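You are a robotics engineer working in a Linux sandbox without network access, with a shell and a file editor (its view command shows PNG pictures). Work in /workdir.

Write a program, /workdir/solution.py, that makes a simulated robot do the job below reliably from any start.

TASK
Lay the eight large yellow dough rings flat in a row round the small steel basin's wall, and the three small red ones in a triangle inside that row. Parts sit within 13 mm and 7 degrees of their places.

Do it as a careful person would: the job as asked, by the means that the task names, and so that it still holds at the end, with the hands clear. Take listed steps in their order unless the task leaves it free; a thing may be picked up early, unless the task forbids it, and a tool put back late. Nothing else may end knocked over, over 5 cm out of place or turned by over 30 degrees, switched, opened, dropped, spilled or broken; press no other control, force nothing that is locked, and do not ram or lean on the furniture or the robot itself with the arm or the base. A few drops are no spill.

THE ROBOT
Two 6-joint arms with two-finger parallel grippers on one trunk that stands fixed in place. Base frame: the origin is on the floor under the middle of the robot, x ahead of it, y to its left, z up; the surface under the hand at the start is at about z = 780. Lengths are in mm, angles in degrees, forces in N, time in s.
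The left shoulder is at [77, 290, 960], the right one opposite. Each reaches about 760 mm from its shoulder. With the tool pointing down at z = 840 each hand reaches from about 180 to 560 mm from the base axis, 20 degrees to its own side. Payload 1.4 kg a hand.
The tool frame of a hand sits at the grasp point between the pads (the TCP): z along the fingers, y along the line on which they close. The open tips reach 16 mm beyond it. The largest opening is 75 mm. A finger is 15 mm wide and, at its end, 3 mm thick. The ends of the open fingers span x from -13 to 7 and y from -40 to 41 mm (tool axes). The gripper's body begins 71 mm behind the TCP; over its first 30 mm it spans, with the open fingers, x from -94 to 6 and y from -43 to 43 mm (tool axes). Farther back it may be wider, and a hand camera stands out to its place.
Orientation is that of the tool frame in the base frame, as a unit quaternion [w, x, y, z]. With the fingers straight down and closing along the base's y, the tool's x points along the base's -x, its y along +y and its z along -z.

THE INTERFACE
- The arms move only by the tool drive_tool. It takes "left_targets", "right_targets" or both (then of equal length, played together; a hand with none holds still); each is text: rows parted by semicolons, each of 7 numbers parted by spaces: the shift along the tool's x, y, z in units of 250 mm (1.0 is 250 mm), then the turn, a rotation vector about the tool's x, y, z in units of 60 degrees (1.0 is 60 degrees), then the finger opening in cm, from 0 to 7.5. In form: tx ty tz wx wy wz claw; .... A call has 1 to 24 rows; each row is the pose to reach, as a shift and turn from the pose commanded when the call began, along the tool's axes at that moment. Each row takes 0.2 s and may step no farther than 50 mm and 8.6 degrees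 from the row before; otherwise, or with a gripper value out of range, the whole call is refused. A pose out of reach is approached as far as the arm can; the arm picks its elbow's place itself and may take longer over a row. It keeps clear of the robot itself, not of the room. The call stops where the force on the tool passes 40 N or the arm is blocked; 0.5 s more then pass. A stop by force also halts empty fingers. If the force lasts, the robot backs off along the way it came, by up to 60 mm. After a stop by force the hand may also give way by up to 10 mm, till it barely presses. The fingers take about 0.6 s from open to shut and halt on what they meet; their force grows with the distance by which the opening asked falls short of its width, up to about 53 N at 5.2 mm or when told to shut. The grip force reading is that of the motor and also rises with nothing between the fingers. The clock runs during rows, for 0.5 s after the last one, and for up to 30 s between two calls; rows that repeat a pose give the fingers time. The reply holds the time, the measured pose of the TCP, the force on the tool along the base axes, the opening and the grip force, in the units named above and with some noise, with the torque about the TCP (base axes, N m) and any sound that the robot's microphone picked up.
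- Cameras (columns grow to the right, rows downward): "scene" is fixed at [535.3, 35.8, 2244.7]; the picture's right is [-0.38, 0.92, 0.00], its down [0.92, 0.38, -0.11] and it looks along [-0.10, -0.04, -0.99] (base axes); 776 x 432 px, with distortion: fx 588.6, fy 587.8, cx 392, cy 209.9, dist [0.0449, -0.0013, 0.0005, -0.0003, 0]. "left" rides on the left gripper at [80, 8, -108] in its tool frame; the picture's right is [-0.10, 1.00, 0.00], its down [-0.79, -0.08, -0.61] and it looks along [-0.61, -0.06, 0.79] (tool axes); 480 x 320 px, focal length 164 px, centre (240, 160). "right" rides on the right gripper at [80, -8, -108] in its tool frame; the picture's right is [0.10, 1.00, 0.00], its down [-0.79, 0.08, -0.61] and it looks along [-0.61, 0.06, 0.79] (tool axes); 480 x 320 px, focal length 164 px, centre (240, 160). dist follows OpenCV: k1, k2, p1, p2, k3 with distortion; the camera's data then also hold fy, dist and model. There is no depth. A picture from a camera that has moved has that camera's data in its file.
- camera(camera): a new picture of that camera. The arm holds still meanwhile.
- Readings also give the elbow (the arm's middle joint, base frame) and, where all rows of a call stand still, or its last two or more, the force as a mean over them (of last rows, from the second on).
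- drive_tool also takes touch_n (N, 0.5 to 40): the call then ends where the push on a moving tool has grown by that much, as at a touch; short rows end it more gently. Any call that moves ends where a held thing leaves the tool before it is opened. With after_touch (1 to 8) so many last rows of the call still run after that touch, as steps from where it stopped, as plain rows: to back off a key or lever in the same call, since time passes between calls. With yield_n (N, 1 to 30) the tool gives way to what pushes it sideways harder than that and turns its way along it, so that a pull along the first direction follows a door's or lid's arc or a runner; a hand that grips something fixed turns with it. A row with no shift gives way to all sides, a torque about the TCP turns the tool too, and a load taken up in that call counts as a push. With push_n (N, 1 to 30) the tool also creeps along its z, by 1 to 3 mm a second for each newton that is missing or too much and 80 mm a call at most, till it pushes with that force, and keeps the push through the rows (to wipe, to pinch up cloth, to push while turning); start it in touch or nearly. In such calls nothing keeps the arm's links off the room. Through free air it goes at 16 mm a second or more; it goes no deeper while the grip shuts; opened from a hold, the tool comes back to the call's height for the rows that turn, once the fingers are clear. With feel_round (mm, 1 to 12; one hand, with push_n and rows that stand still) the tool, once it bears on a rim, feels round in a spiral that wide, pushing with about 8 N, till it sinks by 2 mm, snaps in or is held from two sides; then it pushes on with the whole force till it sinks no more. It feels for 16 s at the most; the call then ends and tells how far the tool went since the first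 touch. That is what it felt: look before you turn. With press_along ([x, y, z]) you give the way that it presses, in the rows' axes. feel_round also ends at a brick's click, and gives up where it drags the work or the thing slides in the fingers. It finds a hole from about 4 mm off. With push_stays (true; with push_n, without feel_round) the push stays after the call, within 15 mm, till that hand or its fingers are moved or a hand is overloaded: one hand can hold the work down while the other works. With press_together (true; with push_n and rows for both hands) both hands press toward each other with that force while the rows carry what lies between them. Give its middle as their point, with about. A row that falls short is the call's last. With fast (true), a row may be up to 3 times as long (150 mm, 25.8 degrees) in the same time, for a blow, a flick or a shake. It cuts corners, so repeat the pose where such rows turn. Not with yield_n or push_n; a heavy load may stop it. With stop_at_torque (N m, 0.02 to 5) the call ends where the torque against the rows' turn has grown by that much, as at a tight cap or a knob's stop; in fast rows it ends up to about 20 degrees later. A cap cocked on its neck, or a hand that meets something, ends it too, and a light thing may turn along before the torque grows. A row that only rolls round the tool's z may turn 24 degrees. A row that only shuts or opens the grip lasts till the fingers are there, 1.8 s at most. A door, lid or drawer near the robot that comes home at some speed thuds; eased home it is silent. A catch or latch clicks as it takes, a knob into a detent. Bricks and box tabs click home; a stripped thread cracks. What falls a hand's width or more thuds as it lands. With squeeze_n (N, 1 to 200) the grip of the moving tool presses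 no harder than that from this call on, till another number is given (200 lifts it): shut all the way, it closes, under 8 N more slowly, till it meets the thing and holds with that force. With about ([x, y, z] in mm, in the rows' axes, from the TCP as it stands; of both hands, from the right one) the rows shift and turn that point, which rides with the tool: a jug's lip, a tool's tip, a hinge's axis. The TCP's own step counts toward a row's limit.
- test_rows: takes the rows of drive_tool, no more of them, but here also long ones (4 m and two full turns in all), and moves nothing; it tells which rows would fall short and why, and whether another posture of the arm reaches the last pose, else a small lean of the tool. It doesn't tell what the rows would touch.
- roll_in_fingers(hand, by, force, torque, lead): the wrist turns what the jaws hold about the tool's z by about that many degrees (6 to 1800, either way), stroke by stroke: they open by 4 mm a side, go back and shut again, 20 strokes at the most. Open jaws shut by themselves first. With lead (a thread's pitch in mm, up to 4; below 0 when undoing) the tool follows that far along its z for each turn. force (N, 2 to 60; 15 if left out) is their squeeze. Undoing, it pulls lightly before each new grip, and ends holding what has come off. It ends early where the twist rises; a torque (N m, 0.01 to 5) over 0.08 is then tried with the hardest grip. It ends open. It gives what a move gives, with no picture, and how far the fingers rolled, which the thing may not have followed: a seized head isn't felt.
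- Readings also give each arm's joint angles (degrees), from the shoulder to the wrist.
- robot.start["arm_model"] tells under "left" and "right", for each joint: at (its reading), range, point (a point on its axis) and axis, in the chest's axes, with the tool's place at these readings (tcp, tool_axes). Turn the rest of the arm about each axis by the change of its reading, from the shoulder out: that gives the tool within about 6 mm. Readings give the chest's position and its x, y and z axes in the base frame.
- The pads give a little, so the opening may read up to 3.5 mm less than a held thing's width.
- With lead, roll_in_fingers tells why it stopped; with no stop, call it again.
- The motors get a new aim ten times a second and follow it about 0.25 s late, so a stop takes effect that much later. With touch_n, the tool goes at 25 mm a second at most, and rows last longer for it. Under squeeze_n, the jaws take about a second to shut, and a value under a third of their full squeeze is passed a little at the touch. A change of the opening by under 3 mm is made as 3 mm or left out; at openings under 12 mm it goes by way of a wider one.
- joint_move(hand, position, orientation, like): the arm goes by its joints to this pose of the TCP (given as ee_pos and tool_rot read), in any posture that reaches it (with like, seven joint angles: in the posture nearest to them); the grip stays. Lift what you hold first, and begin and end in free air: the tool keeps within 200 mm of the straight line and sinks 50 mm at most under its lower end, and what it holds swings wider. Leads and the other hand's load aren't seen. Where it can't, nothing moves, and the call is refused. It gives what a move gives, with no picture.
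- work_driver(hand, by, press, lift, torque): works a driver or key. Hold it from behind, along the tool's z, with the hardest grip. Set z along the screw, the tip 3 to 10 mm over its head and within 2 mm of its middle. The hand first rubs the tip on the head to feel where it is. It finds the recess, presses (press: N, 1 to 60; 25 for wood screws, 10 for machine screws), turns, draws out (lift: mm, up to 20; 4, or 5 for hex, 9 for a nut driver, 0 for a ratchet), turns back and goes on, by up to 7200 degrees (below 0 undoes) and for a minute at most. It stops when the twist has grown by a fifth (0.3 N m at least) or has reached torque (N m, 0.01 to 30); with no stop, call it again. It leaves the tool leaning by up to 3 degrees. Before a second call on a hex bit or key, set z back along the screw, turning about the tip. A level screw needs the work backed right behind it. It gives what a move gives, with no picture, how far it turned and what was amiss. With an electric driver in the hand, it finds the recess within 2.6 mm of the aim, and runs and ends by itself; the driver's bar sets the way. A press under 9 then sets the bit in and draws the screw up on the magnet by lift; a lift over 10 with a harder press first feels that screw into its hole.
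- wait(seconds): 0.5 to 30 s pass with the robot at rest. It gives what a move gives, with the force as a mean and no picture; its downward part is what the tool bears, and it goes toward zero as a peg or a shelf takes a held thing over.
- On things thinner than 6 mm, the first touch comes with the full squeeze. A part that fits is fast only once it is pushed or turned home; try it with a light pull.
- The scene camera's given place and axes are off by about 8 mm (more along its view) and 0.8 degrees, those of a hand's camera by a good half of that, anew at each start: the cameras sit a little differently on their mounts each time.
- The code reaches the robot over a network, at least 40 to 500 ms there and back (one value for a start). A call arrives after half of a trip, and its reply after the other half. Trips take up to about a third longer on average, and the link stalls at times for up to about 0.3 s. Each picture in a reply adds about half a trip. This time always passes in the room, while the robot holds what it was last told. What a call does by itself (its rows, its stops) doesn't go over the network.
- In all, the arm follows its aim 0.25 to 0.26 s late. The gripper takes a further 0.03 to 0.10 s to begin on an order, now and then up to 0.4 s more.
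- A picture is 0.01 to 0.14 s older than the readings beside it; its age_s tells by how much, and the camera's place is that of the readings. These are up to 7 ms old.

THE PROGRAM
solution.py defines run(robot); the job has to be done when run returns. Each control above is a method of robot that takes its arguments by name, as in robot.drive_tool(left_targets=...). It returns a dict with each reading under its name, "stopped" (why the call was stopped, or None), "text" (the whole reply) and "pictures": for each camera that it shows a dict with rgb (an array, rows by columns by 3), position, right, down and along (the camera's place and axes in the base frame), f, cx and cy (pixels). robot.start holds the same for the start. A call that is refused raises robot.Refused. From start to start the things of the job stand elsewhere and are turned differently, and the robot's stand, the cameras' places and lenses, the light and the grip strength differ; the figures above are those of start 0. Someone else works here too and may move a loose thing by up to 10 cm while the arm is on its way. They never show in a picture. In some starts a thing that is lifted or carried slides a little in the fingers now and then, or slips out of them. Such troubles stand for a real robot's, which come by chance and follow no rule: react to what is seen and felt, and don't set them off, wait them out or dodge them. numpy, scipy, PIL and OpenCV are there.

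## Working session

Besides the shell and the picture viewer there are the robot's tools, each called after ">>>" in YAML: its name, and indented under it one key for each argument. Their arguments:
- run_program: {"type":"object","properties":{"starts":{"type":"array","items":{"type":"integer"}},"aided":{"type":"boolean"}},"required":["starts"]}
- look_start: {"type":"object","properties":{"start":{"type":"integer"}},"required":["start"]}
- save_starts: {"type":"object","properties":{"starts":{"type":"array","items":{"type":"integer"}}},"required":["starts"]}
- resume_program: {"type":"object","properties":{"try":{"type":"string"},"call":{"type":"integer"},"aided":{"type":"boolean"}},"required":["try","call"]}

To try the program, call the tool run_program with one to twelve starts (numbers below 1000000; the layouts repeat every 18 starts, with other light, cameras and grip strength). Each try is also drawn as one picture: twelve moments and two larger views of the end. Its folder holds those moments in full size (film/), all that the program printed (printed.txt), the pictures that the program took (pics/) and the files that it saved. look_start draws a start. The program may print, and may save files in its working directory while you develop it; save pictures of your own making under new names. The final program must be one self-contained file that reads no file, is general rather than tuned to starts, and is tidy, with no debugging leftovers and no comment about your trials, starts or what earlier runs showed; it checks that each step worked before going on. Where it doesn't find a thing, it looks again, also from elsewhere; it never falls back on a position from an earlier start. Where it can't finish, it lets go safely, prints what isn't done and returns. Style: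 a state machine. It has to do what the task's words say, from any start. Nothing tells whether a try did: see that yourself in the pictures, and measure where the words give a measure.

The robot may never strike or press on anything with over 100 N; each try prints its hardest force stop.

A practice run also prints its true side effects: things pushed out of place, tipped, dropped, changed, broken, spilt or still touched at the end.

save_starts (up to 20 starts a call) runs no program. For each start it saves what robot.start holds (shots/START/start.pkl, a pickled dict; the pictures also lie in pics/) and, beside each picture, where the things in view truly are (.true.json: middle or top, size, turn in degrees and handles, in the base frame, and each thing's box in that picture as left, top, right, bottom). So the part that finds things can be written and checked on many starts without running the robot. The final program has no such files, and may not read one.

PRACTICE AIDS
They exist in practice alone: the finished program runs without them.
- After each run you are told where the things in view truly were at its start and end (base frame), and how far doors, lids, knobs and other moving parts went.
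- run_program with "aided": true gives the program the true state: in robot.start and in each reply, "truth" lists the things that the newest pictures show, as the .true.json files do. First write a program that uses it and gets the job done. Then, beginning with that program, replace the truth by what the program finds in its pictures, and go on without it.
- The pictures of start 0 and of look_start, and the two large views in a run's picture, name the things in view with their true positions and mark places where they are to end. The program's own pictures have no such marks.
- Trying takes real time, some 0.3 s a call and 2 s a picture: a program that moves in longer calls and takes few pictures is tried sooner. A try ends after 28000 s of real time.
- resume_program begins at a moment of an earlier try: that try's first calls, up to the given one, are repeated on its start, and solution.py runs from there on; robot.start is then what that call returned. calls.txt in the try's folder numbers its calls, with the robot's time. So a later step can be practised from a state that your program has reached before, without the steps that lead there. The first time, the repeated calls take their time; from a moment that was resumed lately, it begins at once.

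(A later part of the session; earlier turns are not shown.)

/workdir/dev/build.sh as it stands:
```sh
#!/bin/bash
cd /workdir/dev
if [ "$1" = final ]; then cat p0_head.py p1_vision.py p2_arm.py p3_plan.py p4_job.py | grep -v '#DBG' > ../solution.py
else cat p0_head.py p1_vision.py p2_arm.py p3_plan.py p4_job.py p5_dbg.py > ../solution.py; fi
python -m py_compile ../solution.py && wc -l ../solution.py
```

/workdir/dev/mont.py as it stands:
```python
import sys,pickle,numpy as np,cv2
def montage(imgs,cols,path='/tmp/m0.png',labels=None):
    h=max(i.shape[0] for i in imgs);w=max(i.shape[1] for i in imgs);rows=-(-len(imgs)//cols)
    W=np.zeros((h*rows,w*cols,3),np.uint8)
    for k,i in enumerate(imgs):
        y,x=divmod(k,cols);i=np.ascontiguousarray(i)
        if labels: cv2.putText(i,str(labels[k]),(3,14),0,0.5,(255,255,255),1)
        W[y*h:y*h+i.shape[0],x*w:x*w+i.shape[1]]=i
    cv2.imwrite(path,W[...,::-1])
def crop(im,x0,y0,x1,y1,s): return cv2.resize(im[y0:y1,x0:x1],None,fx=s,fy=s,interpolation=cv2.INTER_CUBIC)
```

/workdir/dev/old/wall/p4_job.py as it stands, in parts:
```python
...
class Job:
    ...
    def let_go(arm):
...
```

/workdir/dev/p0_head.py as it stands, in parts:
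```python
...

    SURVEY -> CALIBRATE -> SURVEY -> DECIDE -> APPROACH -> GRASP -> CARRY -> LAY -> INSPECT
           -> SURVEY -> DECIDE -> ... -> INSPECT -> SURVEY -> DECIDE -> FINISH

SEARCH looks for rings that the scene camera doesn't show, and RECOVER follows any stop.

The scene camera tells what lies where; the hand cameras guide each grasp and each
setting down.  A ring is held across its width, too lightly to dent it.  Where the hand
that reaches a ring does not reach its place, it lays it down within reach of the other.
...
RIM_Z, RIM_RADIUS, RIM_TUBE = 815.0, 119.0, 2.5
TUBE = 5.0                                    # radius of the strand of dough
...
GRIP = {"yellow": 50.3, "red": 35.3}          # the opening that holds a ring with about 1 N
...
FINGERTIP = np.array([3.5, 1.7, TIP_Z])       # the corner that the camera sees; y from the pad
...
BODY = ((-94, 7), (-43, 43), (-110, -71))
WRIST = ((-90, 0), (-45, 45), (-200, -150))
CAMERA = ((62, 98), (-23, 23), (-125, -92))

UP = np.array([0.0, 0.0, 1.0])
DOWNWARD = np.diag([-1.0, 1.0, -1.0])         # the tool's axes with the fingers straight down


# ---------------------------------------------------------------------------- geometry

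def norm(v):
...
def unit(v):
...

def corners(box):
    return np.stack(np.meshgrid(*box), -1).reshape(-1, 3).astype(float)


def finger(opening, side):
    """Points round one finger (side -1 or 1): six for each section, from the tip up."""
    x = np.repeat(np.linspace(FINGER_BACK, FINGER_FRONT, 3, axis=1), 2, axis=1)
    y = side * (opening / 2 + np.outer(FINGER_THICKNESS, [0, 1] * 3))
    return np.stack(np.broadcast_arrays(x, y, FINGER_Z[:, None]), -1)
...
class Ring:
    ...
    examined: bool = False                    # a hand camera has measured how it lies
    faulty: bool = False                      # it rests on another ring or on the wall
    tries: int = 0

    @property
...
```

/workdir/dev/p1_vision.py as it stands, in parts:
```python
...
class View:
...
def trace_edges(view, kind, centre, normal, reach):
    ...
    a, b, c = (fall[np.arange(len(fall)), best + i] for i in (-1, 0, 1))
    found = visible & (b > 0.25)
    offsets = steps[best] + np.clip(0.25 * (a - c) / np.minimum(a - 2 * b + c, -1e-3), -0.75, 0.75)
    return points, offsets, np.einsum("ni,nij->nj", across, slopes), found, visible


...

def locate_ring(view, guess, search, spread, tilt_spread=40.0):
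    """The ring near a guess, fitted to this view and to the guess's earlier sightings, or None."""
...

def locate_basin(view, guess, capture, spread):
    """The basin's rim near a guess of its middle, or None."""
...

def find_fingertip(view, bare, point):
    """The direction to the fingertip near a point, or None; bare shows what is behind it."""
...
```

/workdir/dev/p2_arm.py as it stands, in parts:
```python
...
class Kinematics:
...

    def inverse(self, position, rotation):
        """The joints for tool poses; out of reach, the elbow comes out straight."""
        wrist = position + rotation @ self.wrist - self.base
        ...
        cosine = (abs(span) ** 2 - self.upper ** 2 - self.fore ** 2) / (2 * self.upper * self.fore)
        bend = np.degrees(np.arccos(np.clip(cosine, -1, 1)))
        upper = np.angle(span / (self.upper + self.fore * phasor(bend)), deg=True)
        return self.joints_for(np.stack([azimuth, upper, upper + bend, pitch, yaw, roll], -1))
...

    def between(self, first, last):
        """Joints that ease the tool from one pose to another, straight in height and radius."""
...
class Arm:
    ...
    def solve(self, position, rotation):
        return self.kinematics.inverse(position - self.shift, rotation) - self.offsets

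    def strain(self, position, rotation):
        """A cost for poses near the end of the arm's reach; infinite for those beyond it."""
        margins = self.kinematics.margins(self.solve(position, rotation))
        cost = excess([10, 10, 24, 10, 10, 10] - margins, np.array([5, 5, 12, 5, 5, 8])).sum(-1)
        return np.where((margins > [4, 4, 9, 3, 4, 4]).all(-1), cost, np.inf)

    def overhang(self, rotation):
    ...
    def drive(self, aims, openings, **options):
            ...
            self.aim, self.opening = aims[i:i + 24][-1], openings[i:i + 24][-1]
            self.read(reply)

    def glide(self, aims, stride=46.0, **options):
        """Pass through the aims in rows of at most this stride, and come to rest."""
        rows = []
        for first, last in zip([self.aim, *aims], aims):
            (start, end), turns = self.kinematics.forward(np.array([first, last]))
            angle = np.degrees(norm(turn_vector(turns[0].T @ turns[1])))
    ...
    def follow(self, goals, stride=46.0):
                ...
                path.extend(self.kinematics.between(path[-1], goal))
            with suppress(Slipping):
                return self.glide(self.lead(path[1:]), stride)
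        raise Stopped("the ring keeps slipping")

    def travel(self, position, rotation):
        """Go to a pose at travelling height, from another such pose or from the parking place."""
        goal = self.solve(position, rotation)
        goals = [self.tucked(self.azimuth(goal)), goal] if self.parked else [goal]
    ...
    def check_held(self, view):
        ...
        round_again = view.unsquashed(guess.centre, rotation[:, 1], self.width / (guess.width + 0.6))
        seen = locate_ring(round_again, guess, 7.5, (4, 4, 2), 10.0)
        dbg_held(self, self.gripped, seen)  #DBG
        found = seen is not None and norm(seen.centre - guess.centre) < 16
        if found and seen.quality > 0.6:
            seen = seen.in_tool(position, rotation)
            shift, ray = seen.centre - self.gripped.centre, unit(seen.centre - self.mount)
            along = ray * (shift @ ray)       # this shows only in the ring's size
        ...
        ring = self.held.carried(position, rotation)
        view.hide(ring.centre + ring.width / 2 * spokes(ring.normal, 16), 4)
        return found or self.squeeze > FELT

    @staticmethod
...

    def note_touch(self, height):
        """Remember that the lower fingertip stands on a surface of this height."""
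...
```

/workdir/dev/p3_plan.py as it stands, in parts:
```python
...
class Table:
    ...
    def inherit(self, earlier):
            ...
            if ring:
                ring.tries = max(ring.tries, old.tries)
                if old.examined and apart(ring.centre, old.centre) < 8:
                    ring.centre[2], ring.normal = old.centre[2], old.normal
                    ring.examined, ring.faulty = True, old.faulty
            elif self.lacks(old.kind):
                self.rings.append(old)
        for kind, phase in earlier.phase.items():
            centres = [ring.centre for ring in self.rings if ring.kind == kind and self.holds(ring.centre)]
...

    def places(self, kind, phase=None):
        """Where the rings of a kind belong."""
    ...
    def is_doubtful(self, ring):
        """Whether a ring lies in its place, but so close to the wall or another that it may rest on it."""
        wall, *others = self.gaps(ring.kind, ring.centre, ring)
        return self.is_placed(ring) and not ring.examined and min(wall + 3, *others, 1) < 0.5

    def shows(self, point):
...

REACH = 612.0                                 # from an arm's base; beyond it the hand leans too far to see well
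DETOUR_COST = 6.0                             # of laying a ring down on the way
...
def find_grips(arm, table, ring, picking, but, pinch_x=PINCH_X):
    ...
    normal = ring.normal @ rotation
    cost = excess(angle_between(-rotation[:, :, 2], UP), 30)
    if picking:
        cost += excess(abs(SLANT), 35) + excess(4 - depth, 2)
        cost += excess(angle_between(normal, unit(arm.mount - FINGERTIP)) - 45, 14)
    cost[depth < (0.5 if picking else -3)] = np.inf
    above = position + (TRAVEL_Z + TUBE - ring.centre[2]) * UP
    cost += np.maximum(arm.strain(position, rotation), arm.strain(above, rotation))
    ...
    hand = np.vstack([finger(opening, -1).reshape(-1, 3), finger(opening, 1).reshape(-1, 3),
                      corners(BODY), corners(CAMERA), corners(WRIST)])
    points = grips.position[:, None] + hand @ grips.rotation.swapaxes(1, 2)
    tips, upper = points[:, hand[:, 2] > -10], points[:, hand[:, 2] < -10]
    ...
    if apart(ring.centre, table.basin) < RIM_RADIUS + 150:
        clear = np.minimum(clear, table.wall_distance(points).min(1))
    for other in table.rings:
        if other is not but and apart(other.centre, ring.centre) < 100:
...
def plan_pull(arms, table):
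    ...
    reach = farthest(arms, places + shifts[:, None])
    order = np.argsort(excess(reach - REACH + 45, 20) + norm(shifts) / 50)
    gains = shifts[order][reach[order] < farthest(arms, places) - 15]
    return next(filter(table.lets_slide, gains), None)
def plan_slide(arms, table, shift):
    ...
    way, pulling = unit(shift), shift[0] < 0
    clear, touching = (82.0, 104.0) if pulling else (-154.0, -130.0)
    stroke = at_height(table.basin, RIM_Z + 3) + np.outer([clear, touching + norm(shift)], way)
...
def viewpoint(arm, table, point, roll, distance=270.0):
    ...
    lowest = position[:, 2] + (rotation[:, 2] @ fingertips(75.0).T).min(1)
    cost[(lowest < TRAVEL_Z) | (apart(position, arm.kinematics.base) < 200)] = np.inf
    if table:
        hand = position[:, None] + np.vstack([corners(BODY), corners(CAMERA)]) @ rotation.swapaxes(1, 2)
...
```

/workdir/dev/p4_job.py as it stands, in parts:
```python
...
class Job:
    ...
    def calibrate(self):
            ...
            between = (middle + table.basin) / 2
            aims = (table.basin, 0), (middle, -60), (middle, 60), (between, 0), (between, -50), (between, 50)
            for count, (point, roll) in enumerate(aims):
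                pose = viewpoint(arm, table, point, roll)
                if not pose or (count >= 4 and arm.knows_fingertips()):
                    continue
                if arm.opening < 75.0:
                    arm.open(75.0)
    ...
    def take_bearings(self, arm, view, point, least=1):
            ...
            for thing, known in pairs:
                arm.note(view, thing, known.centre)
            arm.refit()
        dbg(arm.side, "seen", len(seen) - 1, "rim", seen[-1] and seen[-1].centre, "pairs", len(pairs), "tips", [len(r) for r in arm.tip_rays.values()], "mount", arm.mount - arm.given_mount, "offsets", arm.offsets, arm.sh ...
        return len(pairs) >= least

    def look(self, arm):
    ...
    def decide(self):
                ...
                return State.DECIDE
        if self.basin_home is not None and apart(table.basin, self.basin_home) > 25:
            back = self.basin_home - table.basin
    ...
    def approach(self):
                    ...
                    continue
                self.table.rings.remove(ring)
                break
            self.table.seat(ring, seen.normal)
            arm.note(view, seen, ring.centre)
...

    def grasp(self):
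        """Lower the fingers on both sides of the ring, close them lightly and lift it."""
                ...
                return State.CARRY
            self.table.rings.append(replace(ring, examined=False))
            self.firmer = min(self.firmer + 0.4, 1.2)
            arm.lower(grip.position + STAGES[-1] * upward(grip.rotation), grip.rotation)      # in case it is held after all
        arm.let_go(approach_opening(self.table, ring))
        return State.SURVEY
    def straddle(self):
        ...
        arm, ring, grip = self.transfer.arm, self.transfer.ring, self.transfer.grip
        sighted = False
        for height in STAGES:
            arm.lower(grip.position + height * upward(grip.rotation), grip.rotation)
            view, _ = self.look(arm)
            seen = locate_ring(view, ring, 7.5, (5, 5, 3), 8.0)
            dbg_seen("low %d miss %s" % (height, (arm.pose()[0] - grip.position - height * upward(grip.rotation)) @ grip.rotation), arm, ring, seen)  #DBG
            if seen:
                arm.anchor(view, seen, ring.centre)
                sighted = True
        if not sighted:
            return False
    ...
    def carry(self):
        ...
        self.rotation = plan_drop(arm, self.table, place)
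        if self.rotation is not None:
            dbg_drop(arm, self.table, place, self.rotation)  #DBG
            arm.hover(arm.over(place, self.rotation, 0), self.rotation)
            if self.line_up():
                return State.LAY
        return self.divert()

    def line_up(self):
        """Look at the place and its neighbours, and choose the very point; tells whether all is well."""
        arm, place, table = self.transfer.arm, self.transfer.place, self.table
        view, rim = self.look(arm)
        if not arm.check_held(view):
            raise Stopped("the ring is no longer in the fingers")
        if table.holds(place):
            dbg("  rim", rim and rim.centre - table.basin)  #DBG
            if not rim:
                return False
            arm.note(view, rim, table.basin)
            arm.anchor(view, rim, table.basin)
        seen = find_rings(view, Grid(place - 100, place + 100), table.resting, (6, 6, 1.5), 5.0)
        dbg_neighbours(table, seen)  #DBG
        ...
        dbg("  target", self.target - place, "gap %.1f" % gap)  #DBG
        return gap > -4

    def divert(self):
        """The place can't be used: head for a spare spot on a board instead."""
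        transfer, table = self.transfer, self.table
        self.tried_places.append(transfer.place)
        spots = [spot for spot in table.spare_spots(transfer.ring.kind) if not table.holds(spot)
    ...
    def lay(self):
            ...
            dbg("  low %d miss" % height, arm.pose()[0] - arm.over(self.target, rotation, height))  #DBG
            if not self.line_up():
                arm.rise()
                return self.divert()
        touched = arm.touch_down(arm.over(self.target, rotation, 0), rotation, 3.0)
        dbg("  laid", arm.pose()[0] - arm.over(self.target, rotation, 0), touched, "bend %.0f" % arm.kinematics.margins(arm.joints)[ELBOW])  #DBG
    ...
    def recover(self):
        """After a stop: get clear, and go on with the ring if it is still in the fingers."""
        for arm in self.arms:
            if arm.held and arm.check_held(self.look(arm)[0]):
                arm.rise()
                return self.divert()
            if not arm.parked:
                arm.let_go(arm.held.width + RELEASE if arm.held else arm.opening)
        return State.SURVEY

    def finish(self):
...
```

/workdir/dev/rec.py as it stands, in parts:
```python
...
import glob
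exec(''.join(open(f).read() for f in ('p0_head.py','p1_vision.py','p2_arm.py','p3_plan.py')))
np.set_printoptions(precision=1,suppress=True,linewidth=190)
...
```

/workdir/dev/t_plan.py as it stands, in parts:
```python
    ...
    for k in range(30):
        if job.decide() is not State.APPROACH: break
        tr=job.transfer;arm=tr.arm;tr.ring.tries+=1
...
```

```bash
cd /workdir/dev && python - <<'E'
import re
def sub(f,a,b,n=1):
    s=open(f).read(); assert s.count(a)>=1,(f,a); assert n!=1 or s.count(a)==1,(f,a,s.count(a)); open(f,'w').write(s.replace(a,b))
# ---- p0
sub('p0_head.py','''    SURVEY -> CALIBRATE -> SURVEY -> DECIDE -> APPROACH -> GRASP -> CARRY -> LAY -> INSPECT
           -> SURVEY -> DECIDE -> ... -> INSPECT -> SURVEY -> DECIDE -> FINISH

SEARCH looks for rings that the scene camera doesn't show, and RECOVER follows any stop.
''','''    SURVEY -> CALIBRATE -> SURVEY -> DECIDE -> APPROACH -> GRASP -> CARRY -> LAY
           -> SURVEY -> DECIDE -> ... -> SURVEY -> DECIDE -> FINISH

DECIDE may also call for SLIDE, which draws a far basin nearer and pushes it back at the
end, for INSPECT, which checks doubtful rings from close by, or for SEARCH, which looks
for rings that the scene camera doesn't show.  RECOVER follows any stop.
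''')
sub('p0_head.py','''CAMERA = ((62, 98), (-23, 23), (-125, -92))
''','''CAMERA = ((62, 98), (-23, 23), (-125, -92))

# What the robot keeps apart by itself: two balls round the hand, its mounting plate and an arm's base.
BALLS, BALL_RADII = np.array([(-18.0, 0.0, -92.0), (65.0, 0.0, -138.0)]), np.array([72.0, 32.0])
PLATE = np.array([163.0, 440.0, 871.0])       # its upper front corner
BASE_RADIUS = 55.0
''')
sub('p0_head.py','''def corners(box):
    return np.stack(np.meshgrid(*box), -1).reshape(-1, 3).astype(float)
''','''def corners(box):
    return np.stack(np.meshgrid(*box), -1).reshape(-1, 3).astype(float)


def lattice(box):
    """Points spread through a box."""
    return corners([np.linspace(low, high, 3) for low, high in box])
''')
sub('p0_head.py','''    faulty: bool = False                      # it rests on another ring or on the wall
    tries: int = 0
''','''    guessed: bool = False                     # the latest scene picture doesn't show it
    faulty: bool = False                      # it rests on another ring or on the wall
    tries: int = 0
    failed: list = field(default_factory=list)        # the camera's sides in the tries that failed
''')
# ---- p1
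sub('p1_vision.py','''    found = visible & (b > 0.25)
''','''    found = visible & (b > 0.25)
    if kind != "steel":                       # against its own colour a ring shows no edge
        visible &= found | (profile < 0.6).any(1)
''')
s=open('p1_vision.py').read(); a=s.index('def locate_basin'); b=s.index('def find_fingertip')
s=s[:a]+'''def locate_basin(view, guess, spread, tilt_spread=0.7, captures=(10.0,)):
    """The basin's rim near a guess of its middle, or None; its quality is the share of it that was found."""
    centre, normal = guess, UP
    for capture in captures:
        (centre,), normal, (fitting,), (seen,) = fit_outline("steel", [(view, centre)], normal, spread, tilt_spread, capture)
    return Ring("steel", centre, normal, fitting * seen) if fitting > 0.45 and fitting * seen > 0.1 else None


def find_basin(view, grid, spread, tilt_spread=0.7):
    """The basin's rim anywhere on a part of the table, if much of it is in view; else None."""
    values = grid.resample(view, view.maps["steel"], RIM_Z)
    edge = RIM_RADIUS + RIM_TUBE
    wall, seen = grid.band_mean(values, edge - 9, edge - 2)
    around, _ = grid.band_mean(values, edge + 2, edge + 9)
    seeds = grid.peaks((wall - around) * (seen > 0.4), 0.25, 20)[:3]
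    rims = (locate_basin(view, at_height(seed, RIM_Z), spread, tilt_spread, (20.0, 8.0)) for seed in seeds)
    return max((rim for rim in rims if rim and rim.quality > 0.35), key=lambda rim: rim.quality, default=None)


'''+s[b:]
open('p1_vision.py','w').write(s)
sub('p1_vision.py','def locate_ring(view, guess, search, spread, tilt_spread=40.0):','def locate_ring(view, guess, search, spread, tilt_spread):')
# ---- p2
sub('p2_arm.py','''    def inverse(self, position, rotation):
        """The joints for tool poses; out of reach, the elbow comes out straight."""''','''    def inverse(self, position, rotation, least_bend=0.0):
        """The joints for tool poses; out of reach, the arm points at them with the least bend."""''')
sub('p2_arm.py','''        bend = np.degrees(np.arccos(np.clip(cosine, -1, 1)))
''','''        bend = np.maximum(np.degrees(np.arccos(np.clip(cosine, -1, 1))), least_bend)
''')
sub('p2_arm.py','''    def between(self, first, last):''','''    def room(self, joints):
        """The gap between the hand and the robot's own body."""
        position, rotation = self.forward(joints)
        balls = position[..., None, :] + BALLS @ rotation.swapaxes(-1, -2)
        to_plate, to_base = norm(np.maximum(abs(balls) - PLATE, 0)), apart(balls, self.base) - BASE_RADIUS
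        return (np.minimum(to_plate, to_base) - BALL_RADII).min(-1)

    def between(self, first, last):''')
sub('p2_arm.py','''        return self.kinematics.inverse(position - self.shift, rotation) - self.offsets
''','''        return self.kinematics.inverse(position - self.shift, rotation, 12.0) - self.offsets
''')
sub('p2_arm.py','''        """A cost for poses near the end of the arm's reach; infinite for those beyond it."""
        margins = self.kinematics.margins(self.solve(position, rotation))
        cost = excess([10, 10, 24, 10, 10, 10] - margins, np.array([5, 5, 12, 5, 5, 8])).sum(-1)
        return np.where((margins > [4, 4, 9, 3, 4, 4]).all(-1), cost, np.inf)
''','''        """A cost for poses near the end of the arm's reach or near the robot's body; infinite beyond."""
        joints = self.solve(position, rotation)
        margins, room = self.kinematics.margins(joints), self.kinematics.room(joints)
        cost = excess([10, 10, 28, 10, 10, 10] - margins, np.array([5, 5, 8, 5, 5, 8])).sum(-1) + excess(25 - room, 8)
        return np.where((margins > [4, 4, 12, 3, 4, 4]).all(-1) & (room > 10), cost, np.inf)
''')
sub('p2_arm.py','''            self.read(reply)

    def glide(''','''            self.read(reply)
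            if "out of reach" in reply["text"]:       # the robot has then set the commanded pose back
                motors = self.motors(reply)
                self.aim = motors + np.clip(self.aim - motors, self.lag(motors, -1), self.lag(motors, 1))
                break

    def glide(''')
sub('p2_arm.py','''            with suppress(Slipping):
                return self.glide(self.lead(path[1:]), stride)
        raise Stopped("the ring keeps slipping")
''','''            with suppress(Slipping):
                self.glide(self.lead(path[1:]), stride)
                break
        reached, wanted = self.kinematics.forward(np.array([self.joints, path[-1]]))[0]
        if norm(wanted - reached) > 25:
            raise Stopped("the hand fell short of its goal")
''')
sub('p2_arm.py','''        seen = locate_ring(round_again, guess, 7.5, (4, 4, 2), 10.0)
        dbg_held(self, self.gripped, seen)  #DBG
        found = seen is not None and norm(seen.centre - guess.centre) < 16
        if found and seen.quality > 0.6:
            seen = seen.in_tool(position, rotation)
            shift, ray''','''        seen = locate_ring(round_again, guess, 10.0, (4, 4, 2), 10.0)
        dbg_held(self, self.gripped, seen)  #DBG
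        found = seen and norm(seen.centre - guess.centre) < 18 and abs((seen.centre - position) @ rotation[:, 1]) < 3.5
        if found and seen.quality > 0.6:
            seen = seen.in_tool(position, rotation)
            shift, ray''')
sub('p2_arm.py','''        view.hide(ring.centre + ring.width / 2 * spokes(ring.normal, 16), 4)
        return found or self.squeeze > FELT
''','''        around = spokes(ring.normal, 24)
        coloured = view.sample(view.maps[ring.kind], view.project(ring.centre + ring.radius * around)) > 0.5
        view.hide(ring.centre + ring.width / 2 * around, 4)
        return found or coloured.mean() > 0.2 or self.squeeze > FELT
''')
sub('p2_arm.py','''    def note_touch(self, height):''','''    def note_level(self, view, rim, place):
        """Remember that the rim, which the view shows as a whole, is level: its axis runs straight up."""
        point = (rim.centre + 3000 * rim.normal - view.position) @ view.axes
        self.landmarks.append((self.joints, point, np.eye(3) / (3000 * np.radians(0.45)), place + 3000 * UP))

    def note_touch(self, height):''')
# ---- p3
sub('p3_plan.py','''                ring.tries = max(ring.tries, old.tries)
                if old.examined and apart(ring.centre, old.centre) < 8:
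                    ring.centre[2], ring.normal = old.centre[2], old.normal
                    ring.examined, ring.faulty = True, old.faulty
            elif self.lacks(old.kind):
                self.rings.append(old)
''','''                ring.tries, ring.failed = max(ring.tries, old.tries), old.failed
                if apart(ring.centre, old.centre) < 8:
                    ring.examined, ring.faulty = old.examined, old.faulty
                if ring.examined:
                    ring.centre[2], ring.normal = old.centre[2], old.normal
            elif self.lacks(old.kind):
                self.rings.append(replace(old, guessed=True))
''')
sub('p3_plan.py','''    def places(self, kind, phase=None):''','''    def hides(self, eyes, points):
        """Whether the basin's wall or the robot's mounting plate stands between cameras and points."""
        rays = (eyes - points) / (eyes - points)[..., 2:]
        at_rim, at_plate = (points + rays * (z - points[..., 2:]) for z in (RIM_Z, PLATE[2]))
        return (self.holds(at_rim) != self.holds(points)) | (at_plate[..., 0] < PLATE[0])

    def places(self, kind, phase=None):''')
sub('p3_plan.py','''        """Whether a ring lies in its place, but so close to the wall or another that it may rest on it."""
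        wall, *others = self.gaps(ring.kind, ring.centre, ring)
        return self.is_placed(ring) and not ring.examined and min(wall + 3, *others, 1) < 0.5
''','''        """Whether a ring should lie in its place, but is unseen, or may rest on the wall or on another."""
        wall, *others = self.gaps(ring.kind, ring.centre, ring)
        return self.is_placed(ring) and not ring.examined and (ring.guessed or min(wall + 3, *others, 1) < 0.5)
''')
sub('p3_plan.py','REACH = 612.0 ','REACH = 570.0 ')
sub('p3_plan.py','''    cost = excess(angle_between(-rotation[:, :, 2], UP), 30)
    if picking:
        cost += excess(abs(SLANT), 35) + excess(4 - depth, 2)
        cost += excess(angle_between(normal, unit(arm.mount - FINGERTIP)) - 45, 14)
    cost[depth < (0.5 if picking else -3)] = np.inf
''','''    eye = position + rotation @ arm.mount
    grazing = angle_between(unit(eye - ring.centre), UP)
    cost = excess(angle_between(-rotation[:, :, 2], UP), 30) + excess(grazing - 54, 5)
    if picking:
        cost += excess(abs(SLANT), 35) + excess(4 - depth, 2)
        cost += excess(angle_between(normal, unit(arm.mount - FINGERTIP)) - 45, 14)
        cost += 10 * table.hides(eye[:, None] + 15 * UP, ring.centre + ring.radius * spokes(ring.normal, 8)).mean(1)
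        cost += sum(4 * (angle_between(rotation[:, :, 0], side) < 25) for side in ring.failed)
    cost[(depth < (0.5 if picking else -3)) | (grazing > 72)] = np.inf
''')
sub('p3_plan.py','''                      corners(BODY), corners(CAMERA), corners(WRIST)])
''','''                      lattice(BODY), lattice(CAMERA), corners(WRIST)])
''')
sub('p3_plan.py','''        clear = np.minimum(clear, table.wall_distance(points).min(1))
''','''        bulk = points[:, hand[:, 2] < -60]    # this stays above the rim
        over_rim = np.maximum(bulk[..., 2] - RIM_Z - 5, apart(bulk, table.basin) - RIM_RADIUS - 20)
        clear = np.min([clear, table.wall_distance(points).min(1), over_rim.min(1)], 0)
''')
sub('p3_plan.py','''    order = np.argsort(excess(reach - REACH + 45, 20) + norm(shifts) / 50)
''','''    order = np.argsort(excess(reach - REACH + 25, 10) + excess(norm(shifts), 45))
''')
sub('p3_plan.py','(82.0, 104.0) if pulling else (-154.0, -130.0)','(82.0, 112.0) if pulling else (-154.0, -122.0)')
sub('p3_plan.py','''    cost[(lowest < TRAVEL_Z) | (apart(position, arm.kinematics.base) < 200)] = np.inf
''','''    cost[lowest < TRAVEL_Z] = np.inf
''')
E
grep -n "find_basin\|locate_basin\|locate_ring" p4_job.py p3_plan.py p2_arm.py; grep -ho "[^ ]* [^ ]* out of reach[^\n]*" ../runs/042_start4/calls.txt | head -3; python - <<'E'
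import pickle
st,log=pickle.load(open('/workdir/runs/042_start4/log.pkl','rb'))
n=0
for name,k,r in log:
    if 'out of reach' in r['text']:
        i=r['text'].index('out of reach'); print(name,repr(r['text'][max(0,i-150):i+250])); n+=1
        if n>2: break
E
```

```text
p4_job.py:64:            rim = find_basin(view, Grid(*WORKSPACE), (30, 30, 1.5))
p4_job.py:68:            rim = next(filter(None, (find_basin(*picture, (30, 30, 5)) for picture in self.sweep())), None)
p4_job.py:135:        seen = [*find_rings(view, grid, table.resting, (30, 30, 30), 15.0), find_basin(view, grid, (30, 30, 30))]
p4_job.py:147:        rim = apart(view.position, basin) < 260 and locate_basin(view, basin, 10.0, (6, 6, 3))
p4_job.py:232:            seen = locate_ring(view, ring, 15.0, (10, 10, 5))
p4_job.py:277:            seen = locate_ring(view, ring, 7.5, (5, 5, 3), 8.0)
p4_job.py:379:            seen = list(filter(None, (locate_ring(view, ring, 7.5, (5, 5, 3), 5.0) for view in views)))
p2_arm.py:364:        seen = locate_ring(round_again, guess, 10.0, (4, 4, 2), 10.0)
drive_tool "width: 75.0\nright_gripper_force: 0.1\nright_joint angles: [-4.4, -33.7, 0.0, 145.5, 36.2, 89.0, -11.8]\nright_elbow: [-66.2, -290.0, 1180.1]\nright hand out of reach, approached as far as the arm can: row 15 (row 15: the arm would meet the robot's body; short by 11.0 mm and 3.0 degrees)\nright joints allow a turn about the tool's z of: [0.0, -120.0]\nchest position: [0.2, 0.2, 960.0]\nchest axes: [[1.0,"
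drive_tool "r_width: 75.0\nright_gripper_force: 0.1\nright_joint angles: [-8.5, -32.0, 0.0, 144.6, 36.4, 88.2, 0.8]\nright_elbow: [-59.0, -282.0, 1183.9]\nright hand out of reach, approached as far as the arm can: row 8 (row 8: the arm would meet the robot's body; short by 7.0 mm and 0.0 degrees)\nright joints allow a turn about the tool's z of: [130.0, -130.0]\nchest position: [0.2, 0.2, 960.0]\nchest axes: [[1.0, "
drive_tool "er_width: 69.4\nright_gripper_force: 0.0\nright_joint angles: [67.8, 60.0, 0.0, 51.2, 66.7, 79.8, -78.0]\nright_elbow: [153.9, -70.1, 1092.1]\nright hand out of reach, approached as far as the arm can: row 4 (row 4: the arm would meet the robot's body; short by 5.0 mm and 0.0 degrees)\nright joints allow a turn about the tool's z of: [40.0, 0.0]\nchest position: [0.2, 0.2, 960.0]\nchest axes: [[1.0, 0.0,"
```

```bash
cd /workdir/dev && python - <<'E'
def sub(f,a,b,n=1):
    s=open(f).read(); assert s.count(a)==n,(f,a,s.count(a)); open(f,'w').write(s.replace(a,b))
f='p4_job.py'
sub(f,'(find_basin(*picture, (30, 30, 5)) for','(find_basin(*picture, (30, 30, 5), 3.0) for')
sub(f,'''            aims = (table.basin, 0), (middle, -60), (middle, 60), (between, 0), (between, -50), (between, 50)
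            for count, (point, roll) in enumerate(aims):
                pose = viewpoint(arm, table, point, roll)
                if not pose or (count >= 4 and arm.knows_fingertips()):
                    continue
''','''            aims = [(table.basin, 0), (middle, -60), (middle, 60), (between, 0), (table.basin, 60), (table.basin, -60)]
            for count, (point, roll) in enumerate(aims + [(between, -50), (between, 50)]):
                pose = viewpoint(arm, table, point, roll)
                if not pose or (count >= len(aims) and arm.knows_fingertips()):
                    continue
''')
sub(f,'find_basin(view, grid, (30, 30, 30))]','find_basin(view, grid, (30, 30, 30), 5.0)]')
sub(f,'''                arm.note(view, thing, known.centre)
            arm.refit()
''','''                arm.note(view, thing, known.centre)
                if thing.kind == "steel" and thing.quality > 0.55:
                    arm.note_level(view, thing, known.centre)
            arm.refit()
''')
sub(f,'locate_basin(view, basin, 10.0, (6, 6, 3))','locate_basin(view, basin, (6, 6, 3))')
sub(f,'apart(table.basin, self.basin_home) > 25:','apart(table.basin, self.basin_home) > 42:')
# approach
sub(f,'''            seen = locate_ring(view, ring, 15.0, (10, 10, 5))
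''','''            seen = locate_ring(view, ring, 15.0, (10, 10, 5), 25.0)
''')
sub(f,'''                self.table.rings.remove(ring)
                break
''','''                if ring.guessed:
                    self.table.rings.remove(ring)
                self.note_failure()
                break
''')
sub(f,'''    def grasp(self):''','''    def note_failure(self):
        """Make the next try at this ring measure it anew and come from another side."""
        ring = self.transfer.ring
        ring.failed.append(self.transfer.grip.rotation[:, 0])
        ring.examined = ring.faulty
        ring.sightings = []

    def grasp(self):''')
sub(f,'''            self.table.rings.append(replace(ring, examined=False))
            self.firmer = min(self.firmer + 0.4, 1.2)
            arm.lower(grip.position + STAGES[-1] * upward(grip.rotation), grip.rotation)      # in case it is held after all
        arm.let_go(''','''            self.table.rings.append(ring)
            self.firmer = min(self.firmer + 0.4, 1.2)
            arm.lower(grip.position + STAGES[-1] * upward(grip.rotation), grip.rotation)      # in case it is held after all
        self.note_failure()
        arm.let_go(''')
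sub(f,'''        sighted = False
        for height in STAGES:
            arm.lower(grip.position + height * upward(grip.rotation), grip.rotation)
            view, _ = self.look(arm)
            seen = locate_ring(view, ring, 7.5, (5, 5, 3), 8.0)
''','''        sighted, miss = False, 0.0
        for count, height in enumerate(STAGES + STAGES[-1:]):
            if count == len(STAGES) and miss < 4:
                break
            arm.lower(grip.position + height * upward(grip.rotation), grip.rotation)
            view, _ = self.look(arm)
            seen = locate_ring(view, ring, 15.0, (6, 6, 3), 8.0)
''')
sub(f,'''                sighted = True
''','''                sighted, miss = True, apart(seen.centre, ring.centre)
''')
sub(f,'''        if self.rotation is not None:
            dbg_drop(arm, self.table, place, self.rotation)  #DBG
            arm.hover(arm.over(place, self.rotation, 0), self.rotation)
            if self.line_up():
                return State.LAY
        return self.divert()

    def line_up(self):
        """Look at the place and its neighbours, and choose the very point; tells whether all is well."""
        arm, place, table = self.transfer.arm, self.transfer.place, self.table
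        view, rim = self.look(arm)
        if not arm.check_held(view):
            raise Stopped("the ring is no longer in the fingers")
        if table.holds(place):
            dbg("  rim", rim and rim.centre - table.basin)  #DBG
            if not rim:
                return False
            arm.note(view, rim, table.basin)
            arm.anchor(view, rim, table.basin)
''','''        if self.rotation is None:
            return self.divert()
        dbg_drop(arm, self.table, place, self.rotation)  #DBG
        arm.hover(arm.over(place, self.rotation, 0), self.rotation)
        return self.line_up() or State.LAY

    def line_up(self):
        """Look at the held ring, its place and its neighbours, and choose the very point.

        Returns None if all is well, else the state to go on with.
        """
        arm, place, table = self.transfer.arm, self.transfer.place, self.table
        view, rim = self.look(arm)
        if not arm.check_held(view):
            return self.give_up_ring()
        if table.holds(place):
            dbg("  rim", rim and rim.centre - table.basin, rim and "q %.2f" % rim.quality)  #DBG
            if not rim:
                return self.divert()
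            if rim.quality > 0.35:
                arm.note(view, rim, table.basin)
            arm.anchor(view, rim, table.basin)
''')
sub(f,'''        return gap > -4

    def divert(self):
        """The place can't be used: head for a spare spot on a board instead."""
        transfer, table = self.transfer, self.table
''','''        return None if gap > -4 else self.divert()

    def give_up_ring(self):
        """The ring is neither seen nor felt: open the fingers low down, in case it is there after all."""
        arm = self.transfer.arm
        print(f"A {arm.held.kind} ring seems to have left the fingers.")
        self.firmer = min(self.firmer + 0.4, 1.2)
        arm.lower(arm.over(self.transfer.place, self.rotation, STAGES[-1] + 3), self.rotation)
        arm.let_go(arm.held.width + RELEASE)
        return State.SURVEY

    def divert(self):
        """The place can't be used: head for a spare spot on a board instead."""
        transfer, table = self.transfer, self.table
        transfer.arm.rise()
''')
sub(f,'''            if not self.line_up():
                arm.rise()
                return self.divert()
''','''            instead = self.line_up()
            if instead:
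                return instead
''')
sub(f,'''            seen = list(filter(None, (locate_ring(view, ring, 7.5, (5, 5, 3), 5.0) for view in views)))
''','''            seen = list(filter(None, (locate_ring(view, ring, 7.5, (5, 5, 3), 5.0) for view in views)))
            if ring.guessed and not seen:
                table.rings.remove(ring)
''')
sub(f,'''        """After a stop: get clear, and go on with the ring if it is still in the fingers."""
        for arm in self.arms:
            if arm.held and arm.check_held(self.look(arm)[0]):
                arm.rise()
                return self.divert()
            if not arm.parked:
                arm.let_go(arm.held.width + RELEASE if arm.held else arm.opening)
        return State.SURVEY
''','''        """After a stop: get clear, and lay aside any ring that is held."""
        for arm in self.arms:
            if arm.held:
                return self.divert()
            if not arm.parked:
                arm.rise()
        return State.SURVEY
''')
E
sed -n '/def approach/,/def straddle/p' p4_job.py; ./build.sh; export OMP_NUM_THREADS=1; sed -i 's/        if job.decide() is not State.APPROACH: break/        state=job.decide()\n        if state is State.SLIDE:\n            a,R,(p0,p1)=job.stroke; job.slides+=1; sh=unit(p1-p0)*(norm(p1-p0)-31); out.append("SLIDE%s%s"%(a.side[0],sh[:2]))\n            if job.basin_home is None: job.basin_home=t.basin.copy()\n            for r in t.rings:\n                if t.holds(r.centre): r.centre=r.centre+sh\n            t.basin=t.basin+sh; continue\n        if state is not State.APPROACH: break/' t_plan.py; python t_plan.py 0 1 2 3 4 5 6 7 8 & python t_plan.py 9 10 11 12 13 14 15 16 17; wait
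```

```text
    def approach(self):
        """Hover over the ring and see how it lies; plan anew where that is not as was thought."""
        arm, ring = self.transfer.arm, self.transfer.ring
        ring.tries += 1
        arm.open(approach_opening(self.table, ring))
        for attempt in range(4):
            grip, normal, height = self.transfer.grip, ring.normal, ring.centre[2]
            arm.hover(grip.position, grip.rotation)
            view, _ = self.look(arm)
            seen = locate_ring(view, ring, 15.0, (10, 10, 5), 25.0)
            dbg_seen("hover", arm, ring, seen)  #DBG
            if not seen:
                if attempt == 0 and self.take_bearings(arm, view, ring.centre, 2):
                    continue
                if ring.guessed:
                    self.table.rings.remove(ring)
                self.note_failure()
                break
            self.table.seat(ring, seen.normal)
            arm.note(view, seen, ring.centre)
            arm.anchor(view, seen, ring.centre)
            ring.sightings = [(view, ring.centre)] + seen.sightings[1:]
            if angle_between(normal, ring.normal) < 6 and abs(height - ring.centre[2]) < 2:
                return State.GRASP
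            place = self.transfer.place
            self.transfer = plan_transfer([arm], self.table, [ring], place)
            if not self.transfer:             # a pose that no hand could take is more likely seen amiss
                ring.examined = plan_transfer(self.arms, self.table, [ring], place) is not None
                break
            dbg_transfer(self.transfer, None)  #DBG
        return State.SURVEY

    def note_failure(self):
        """Make the next try at this ring measure it anew and come from another side."""
        ring = self.transfer.ring
        ring.failed.append(self.transfer.grip.rotation[:, 0])
        ring.examined = ring.faulty
        ring.sightings = []

    def grasp(self):
        """Lower the fingers on both sides of the ring, close them lightly and lift it."""
        arm, ring, grip = self.transfer.arm, self.transfer.ring, self.transfer.grip
        if self.straddle():
            arm.take(ring.in_tool(grip.position, grip.rotation), GRIP[ring.kind] - self.firmer)
            self.table.rings.remove(ring)
            self.tried_places = []
            arm.refit()
            arm.rise()
            if arm.check_held(self.look(arm)[0]):
                return State.CARRY
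            self.table.rings.append(ring)
            self.firmer = min(self.firmer + 0.4, 1.2)
            arm.lower(grip.position + STAGES[-1] * upward(grip.rotation), grip.rotation)      # in case it is held after all
        self.note_failure()
        arm.let_go(approach_opening(self.table, ring))
        return State.SURVEY

    def straddle(self):
1852 ../solution.py
0 [ 547. -106.] placed 11 7s [True, True] R7 R8[5,4] lw19 R15[10,3] lw7 R3 L14 lw11 R7[5,3] L6(s19) R17[3,3] R2 R1 R3
9 [ 552. -143.] placed 11 8s [True, True] R7 lw12 R8[5,3] lw16 R12[6,4] lw8 R4 lw11 R7[4,4] lw12 R8[4,2] L7 lw15 R6 R1 R1 R2
1 [638. -56.] placed 11 2s [True, True] SLIDEr[-129.   11.] R6 SLIDEl[-53.  25.] lb8 R2 L5[5,3] L6 L0 L1 L1 L5[4,4] R0 R1 R1 SLIDEr[183. -36.]
10 [ 501. -150.] placed 11 5s [True, True] R1 R5 R5 lw6 R2 lw6 R2 lw6 R2 L6 lw13 R5[16,3] R0 R0 R0
2 [ 559. -148.] placed 11 4s [True, True] SLIDEr[-48.  -9.] R2 R5 R6 lw6 R2 lw7 R3 lw6 R2 L3 lw19(s20) R5[16,3] R1 R0 R2 SLIDEr[49.  9.]
11 [492. -59.] placed 11 4s [True, True] R2 lb11 R5[5,3] L9[3,4] lb6 R0 L1 L11[8,3] L0 L7[3,6] R0 R1 R3
3 [ 439. -159.] placed 11 7s [True, True] R4(s19) lw6 R2 lw7 R3 lw6 R2 L1 lw12 R8 L5 L22[1,4] R0 R0 R0
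12 [ 577. -163.] placed 11 5s [True, True] SLIDEr[-57. -15.] R3 R11(s19) lw10 R6 lw8 R4 lw9 R5 lw9 R4 L7 lw13 R6[15,4] R1 R0 R0 SLIDEr[58. 16.]
4 [ 390. -143.] placed 11 4s [True, True] R0 R0 R2 R5[4,4] L0 R10 L1 L8[5,3] R0 R3 R1
13 [398.  -1.] placed 11 5s [True, True] L1 L1 L0 L7 L14 L17 L12 L18[3,4] R0 R2 R1
5 [455. -65.] placed 11 3s [True, True] R2 lb6 R0 L6[6,4] lb6 R0 L0 L6[4,5] L0 L4[4,4] R0 R0 R1
14 [449. -52.] placed 11 4s [True, True] R2 lb6 R0 L5[5,3] lb6 R0 L0 L5[5,3] L0 L11[2,2] R0 R2 R2
6 [376. -44.] placed 11 5s [True, True] L0 L2 L0 L5 L14 L14 L12 R20[3,3] R0 R0 R1
15 [ 497. -150.] placed 11 5s [True, True] R1 R2 R3 lw6 R2 lw6 R2 lw6 R2 L2 lw10 R4[4,4] R0 R0 R1
7 [ 466. -108.] placed 11 5s [True, True] R5 lb6 R0 lb7 R1 lb6 R0 L5 lb12 R6 L8 R18[2,2] R1 R2 R3
16 [ 460. -150.] placed 11 4s [True, True] R1 R2 R6 lw6 R2 L2 lw6 R2 L1 R17[5,4] R0 R0 R1
8 [ 565. -131.] placed 11 4s [True, True] SLIDEr[-55. -20.] R2 R7 R6 lw8 R4 lw9 R5 lw7 R3 L3 L19[5,3] R1 R0 R3 SLIDEr[56. 21.]
17 [ 360. -150.] placed 11 6s [True, True] R0 R4 lw6 R2 L6 L6 L11[4,3] R9 R22[3,2] R1 R12 R29(s14)
```

```bash
cd /workdir/dev && cat > t_plan2.py <<'E'
from mont import *
import json,time,types
exec(''.join(open(f).read() for f in ('p0_head.py','p1_vision.py','p2_arm.py','p3_plan.py','p4_job.py','p5_dbg.py')))
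np.set_printoptions(precision=0,suppress=True,linewidth=170)
dbg=dbg_transfer=lambda *a:None
def parts(arm,t,ring,p,R,opening,but):
    j=arm.solve(p,R); ja=arm.solve(p+(TRAVEL_Z+TUBE-ring.centre[2])*UP,R); K=arm.kinematics
    hand=np.vstack([finger(opening,-1).reshape(-1,3),finger(opening,1).reshape(-1,3),lattice(BODY),lattice(CAMERA),corners(WRIST)]); P=p+hand@R.T
    tips,upper,bulk=P[hand[:,2]>-10],P[hand[:,2]<-10],P[hand[:,2]<-60]; eye=p+R@arm.mount
    return 'str%.0f(m%s room%.0f) tilt%.0f graz%.0f hid%.1f up%.0f wall%.0f bulk%.0f rings%.0f oth%d'%(max(arm.strain(p,R),arm.strain(p+(TRAVEL_Z+TUBE-ring.centre[2])*UP,R)),np.minimum(K.margins(j),K.margins(ja))[[2,3,5]],K.room(j),angle_between(-R[:,2],UP),angle_between(unit(eye-ring.centre),UP),t.hides(eye+15*UP,ring.centre+ring.radius*spokes(ring.normal,8)).mean(),
      (upper[:,2]-t.height(upper)).min(),t.wall_distance(P).min(),np.maximum(bulk[:,2]-RIM_Z-5,apart(bulk,t.basin)-RIM_RADIUS-20).min(),min([99]+[o.distance(tips).min() for o in t.rings if o is not but]),t.grid.look_up(t.others,P[::4]).sum())
for s in map(int,sys.argv[1:]):
    st=pickle.load(open(f'/workdir/shots/{s}/start.pkl','rb'));T=json.load(open(f'/workdir/shots/{s}/pics/000_scene.true.json'))['things']
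    st.setdefault('stopped',None)
    job=Job(types.SimpleNamespace(start=st))
    v=View(st['pictures']['scene']);b=find_basin(v,Grid(*WORKSPACE),(30,30,1.5)).centre;t=job.table=Table(v,at_height(b,RIM_Z))
    off=at_height(b-[x for x in T if 'basin' in x['name']][0]['centre'],0)
    for a in job.arms: a.shift=off.copy()
    for x in T:
        if 'dough ring' in x['name'] and apart(np.array([r.centre for r in t.rings]),np.array(x['centre'])+off).min()>25:
            t.rings.append(t.resting('red' if 'red' in x['name'] else 'yellow',np.array(x['centre'])+off))
    print('---',s)
    for k in range(30):
        state=job.decide()
        if state is State.SLIDE:
            a,R,(p0,p1)=job.stroke; job.slides+=1; sh=unit(p1-p0)*(norm(p1-p0)-31)
            if job.basin_home is None: job.basin_home=t.basin.copy()
            for r in t.rings:
                if t.holds(r.centre): r.centre=r.centre+sh
            t.basin=t.basin+sh; continue
        if state is not State.APPROACH: break
        tr=job.transfer;arm=tr.arm;tr.ring.tries+=1
        pk=parts(arm,t,tr.ring,tr.grip.position,tr.grip.rotation,approach_opening(t,tr.ring),tr.ring)
        arm.held=tr.ring.in_tool(tr.grip.position,tr.grip.rotation);t.rings.remove(tr.ring);arm.opening=GRIP[tr.ring.kind]
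        R=plan_drop(arm,t,tr.place)
        if tr.cost>11: print(arm.side[0],'%.0f'%tr.cost,'PICK %.0f'%tr.grip.cost,tr.ring.centre[:2],'t%.0f'%tr.ring.tilt,pk,'\n     DROP',(tr.place-t.basin)[:2],'lean %.0f'%arm.held.carried(np.zeros(3),R).tilt,parts(arm,t,Ring(tr.ring.kind,tr.place),arm.over(tr.place,R,0),R,GRIP[tr.ring.kind]+3,None))
        t.rings.append(Ring(tr.ring.kind,tr.place,tries=tr.ring.tries));arm.held=None
E
export OMP_NUM_THREADS=1; python t_plan2.py 13 6 17 3 8 7 16 0
```

```text
--- 13
l 14 PICK 11 [442. 195.] t0 str0(m[59. 27. 51.] room241) tilt0 graz34 hid0.0 up28 wall71 bulk68 rings22 oth29 
     DROP [ 0. 75.] lean 5 str0(m[44. 16. 95.] room177) tilt5 graz29 hid0.0 up27 wall5 bulk44 rings7 oth2
l 17 PICK 13 [429. 277.] t18 str0(m[70. 47. 75.] room193) tilt13 graz41 hid0.0 up27 wall89 bulk64 rings46 oth36 
     DROP [-53. -53.] lean 0 str0(m[42. 13. 10.] room129) tilt20 graz54 hid0.0 up26 wall10 bulk34 rings6 oth3
l 12 PICK 12 [324. 183.] t0 str0(m[62. 37. 98.] room119) tilt0 graz34 hid0.0 up28 wall20 bulk47 rings34 oth36 
     DROP [-53.  53.] lean 0 str0(m[64. 29. 97.] room105) tilt0 graz34 hid0.0 up28 wall6 bulk51 rings6 oth0
l 18 PICK 14 [320. 272.] t19 str0(m[48. 40. 41.] room112) tilt4 graz31 hid0.0 up32 wall87 bulk53 rings99 oth50 
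     DROP [-75.   0.] lean 5 str0(m[71. 32. 32.] room102) tilt20 graz54 hid0.0 up26 wall2 bulk34 rings3 oth1
--- 6
l 14 PICK 9 [414. 170.] t0 str0(m[ 51.  15. 116.] room185) tilt10 graz24 hid0.0 up23 wall32 bulk30 rings39 oth21 
     DROP [ 0. 75.] lean 5 str0(m[ 38.  14. 101.] room155) tilt5 graz29 hid0.0 up28 wall6 bulk45 rings8 oth3
l 14 PICK 11 [283. 252.] t0 str0(m[ 31.  50. 113.] room35) tilt10 graz44 hid0.0 up27 wall121 bulk94 rings42 oth27 
     DROP [-53. -53.] lean 5 str0(m[34. 13. 18.] room99) tilt15 graz48 hid0.0 up28 wall8 bulk46 rings7 oth2
l 12 PICK 11 [372. 249.] t28 str0(m[57. 41. 74.] room125) tilt15 graz24 hid0.0 up23 wall62 bulk36 rings95 oth30 
     DROP [-53.  53.] lean 0 str0(m[70. 47. 95.] room49) tilt15 graz49 hid0.0 up27 wall8 bulk48 rings8 oth0
r 20 PICK 13 [234. 158.] t0 str0(m[46. 25. 22.] room25) tilt15 graz19 hid0.0 up20 wall27 bulk21 rings99 oth38 
     DROP [-75.   0.] lean 5 str0(m[66. 36. 40.] room101) tilt20 graz14 hid0.0 up19 wall2 bulk17 rings2 oth1
--- 17
l 11 PICK 3 [233. 124.] t22 str0(m[40. 43. 66.] room25) tilt10 graz27 hid0.0 up17 wall139 bulk132 rings28 oth1 
     DROP [ 0. 75.] lean 10 str0(m[24.  8. 44.] room87) tilt20 graz14 hid0.0 up21 wall3 bulk20 rings2 oth1
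r 22 PICK 14 [278.  44.] t21 str0(m[37. 11. 96.] room61) tilt9 graz31 hid0.0 up17 wall65 bulk50 rings90 oth44 
     DROP [-53.  53.] lean 0 str0(m[59. 10. 91.] room131) tilt25 graz9 hid0.0 up14 wall2 bulk5 rings1 oth1
r 12 PICK 12 [ 350. -521.] t0 str0(m[66. 36. 24.] room125) tilt0 graz34 hid0.0 up28 wall188 bulk150 rings28 oth34 
     DROP [-13. -22.] lean 0 str0(m[64. 37. 86.] room122) tilt0 graz34 hid0.0 up28 wall63 bulk51 rings8 oth0
r 29 PICK 27 [ 362. -458.] t0 str0(m[34. 76. 89.] room26) tilt35 graz68 hid0.0 up10 wall139 bulk124 rings99 oth40 
     DROP [-13.  22.] lean 15 str0(m[59. 37. 31.] room122) tilt20 graz52 hid0.0 up30 wall42 bulk38 rings9 oth0
--- 3
l 12 PICK 0 [370. 194.] t0 str0(m[60. 38. 23.] room152) tilt0 graz34 hid0.0 up28 wall158 bulk116 rings43 oth0 
     DROP [-46. 234.] lean 0 str0(m[56. 26. 87.] room148) tilt0 graz34 hid0.0 up28 wall76 bulk59 rings25 oth0
l 22 PICK 9 [292. 277.] t23 str0(m[ 44.  44. 112.] room65) tilt6 graz37 hid0.0 up22 wall277 bulk272 rings99 oth19 
     DROP [-75.   0.] lean 5 str3(m[14. 14. 18.] room164) tilt25 graz9 hid0.0 up15 wall1 bulk7 rings3 oth2
--- 8
l 19 PICK 5 [555. 332.] t26 str0(m[ 37.  30. 106.] room268) tilt16 graz49 hid0.0 up21 wall311 bulk282 rings99 oth0 
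     DROP [-75.   0.] lean 10 str2(m[17. 36. 93.] room120) tilt30 graz63 hid0.4 up26 wall5 bulk37 rings1 oth0
--- 7
l 12 PICK 0 [332. 299.] t0 str0(m[40. 49. 91.] room60) tilt10 graz44 hid0.0 up27 wall254 bulk231 rings99 oth0 
     DROP [-48.  36.] lean 5 str0(m[25. 25. 96.] room136) tilt15 graz49 hid0.0 up28 wall24 bulk46 rings7 oth0
r 18 PICK 13 [338.  86.] t25 str0(m[42. 30. 75.] room64) tilt12 graz37 hid0.0 up16 wall89 bulk65 rings99 oth37 
     DROP [-75.   0.] lean 5 str0(m[61. 21. 58.] room195) tilt25 graz10 hid0.0 up14 wall1 bulk5 rings1 oth0
--- 16
r 17 PICK 12 [322. 212.] t23 str0(m[28. 33. 15.] room89) tilt18 graz35 hid0.0 up24 wall158 bulk125 rings99 oth26 
     DROP [-75.   0.] lean 5 str0(m[65. 20. 64.] room190) tilt25 graz9 hid0.0 up17 wall3 bulk9 rings3 oth0
--- 0
l 19 PICK 0 [467. 165.] t0 str0(m[67. 30. 12.] room233) tilt0 graz35 hid0.0 up28 wall116 bulk80 rings27 oth0 
     DROP [-166.  203.] lean 0 str0(m[69. 35. 14.] room151) tilt0 graz35 hid0.0 up28 wall108 bulk80 rings56 oth0
r 15 PICK 1 [380.  76.] t0 str0(m[41. 37. 91.] room91) tilt20 graz54 hid0.0 up26 wall97 bulk79 rings54 oth0 
     DROP [53. 53.] lean 10 str1(m[ 19.  40. 112.] room280) tilt30 graz62 hid0.0 up26 wall9 bulk14 rings1 oth0
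l 14 PICK 1 [509. 243.] t0 str0(m[66. 47. 90.] room216) tilt20 graz54 hid0.0 up26 wall190 bulk175 rings98 oth0 
     DROP [ 0. 75.] lean 10 str2(m[15. 35. 93.] room286) tilt30 graz63 hid0.4 up26 wall3 bulk34 rings14 oth0
r 17 PICK 12 [330. 184.] t20 str0(m[26. 27.  7.] room88) tilt14 graz37 hid0.0 up26 wall173 bulk145 rings99 oth29 
     DROP [-75.   0.] lean 0 str0(m[28.  8. 56.] room266) tilt15 graz19 hid0.0 up21 wall2 bulk26 rings2 oth0
```

```bash
cd /workdir/dev && python - <<'E'
from mont import *
ims=[]
for s in (0,9,1,13,17,6):
    st=pickle.load(open(f'/workdir/shots/{s}/start.pkl','rb')); ims.append(crop(st['pictures']['scene']['rgb'],150,40,640,400,1))
montage(ims,3,labels=[0,9,1,13,17,6])
E
```

```text
(no output)
```

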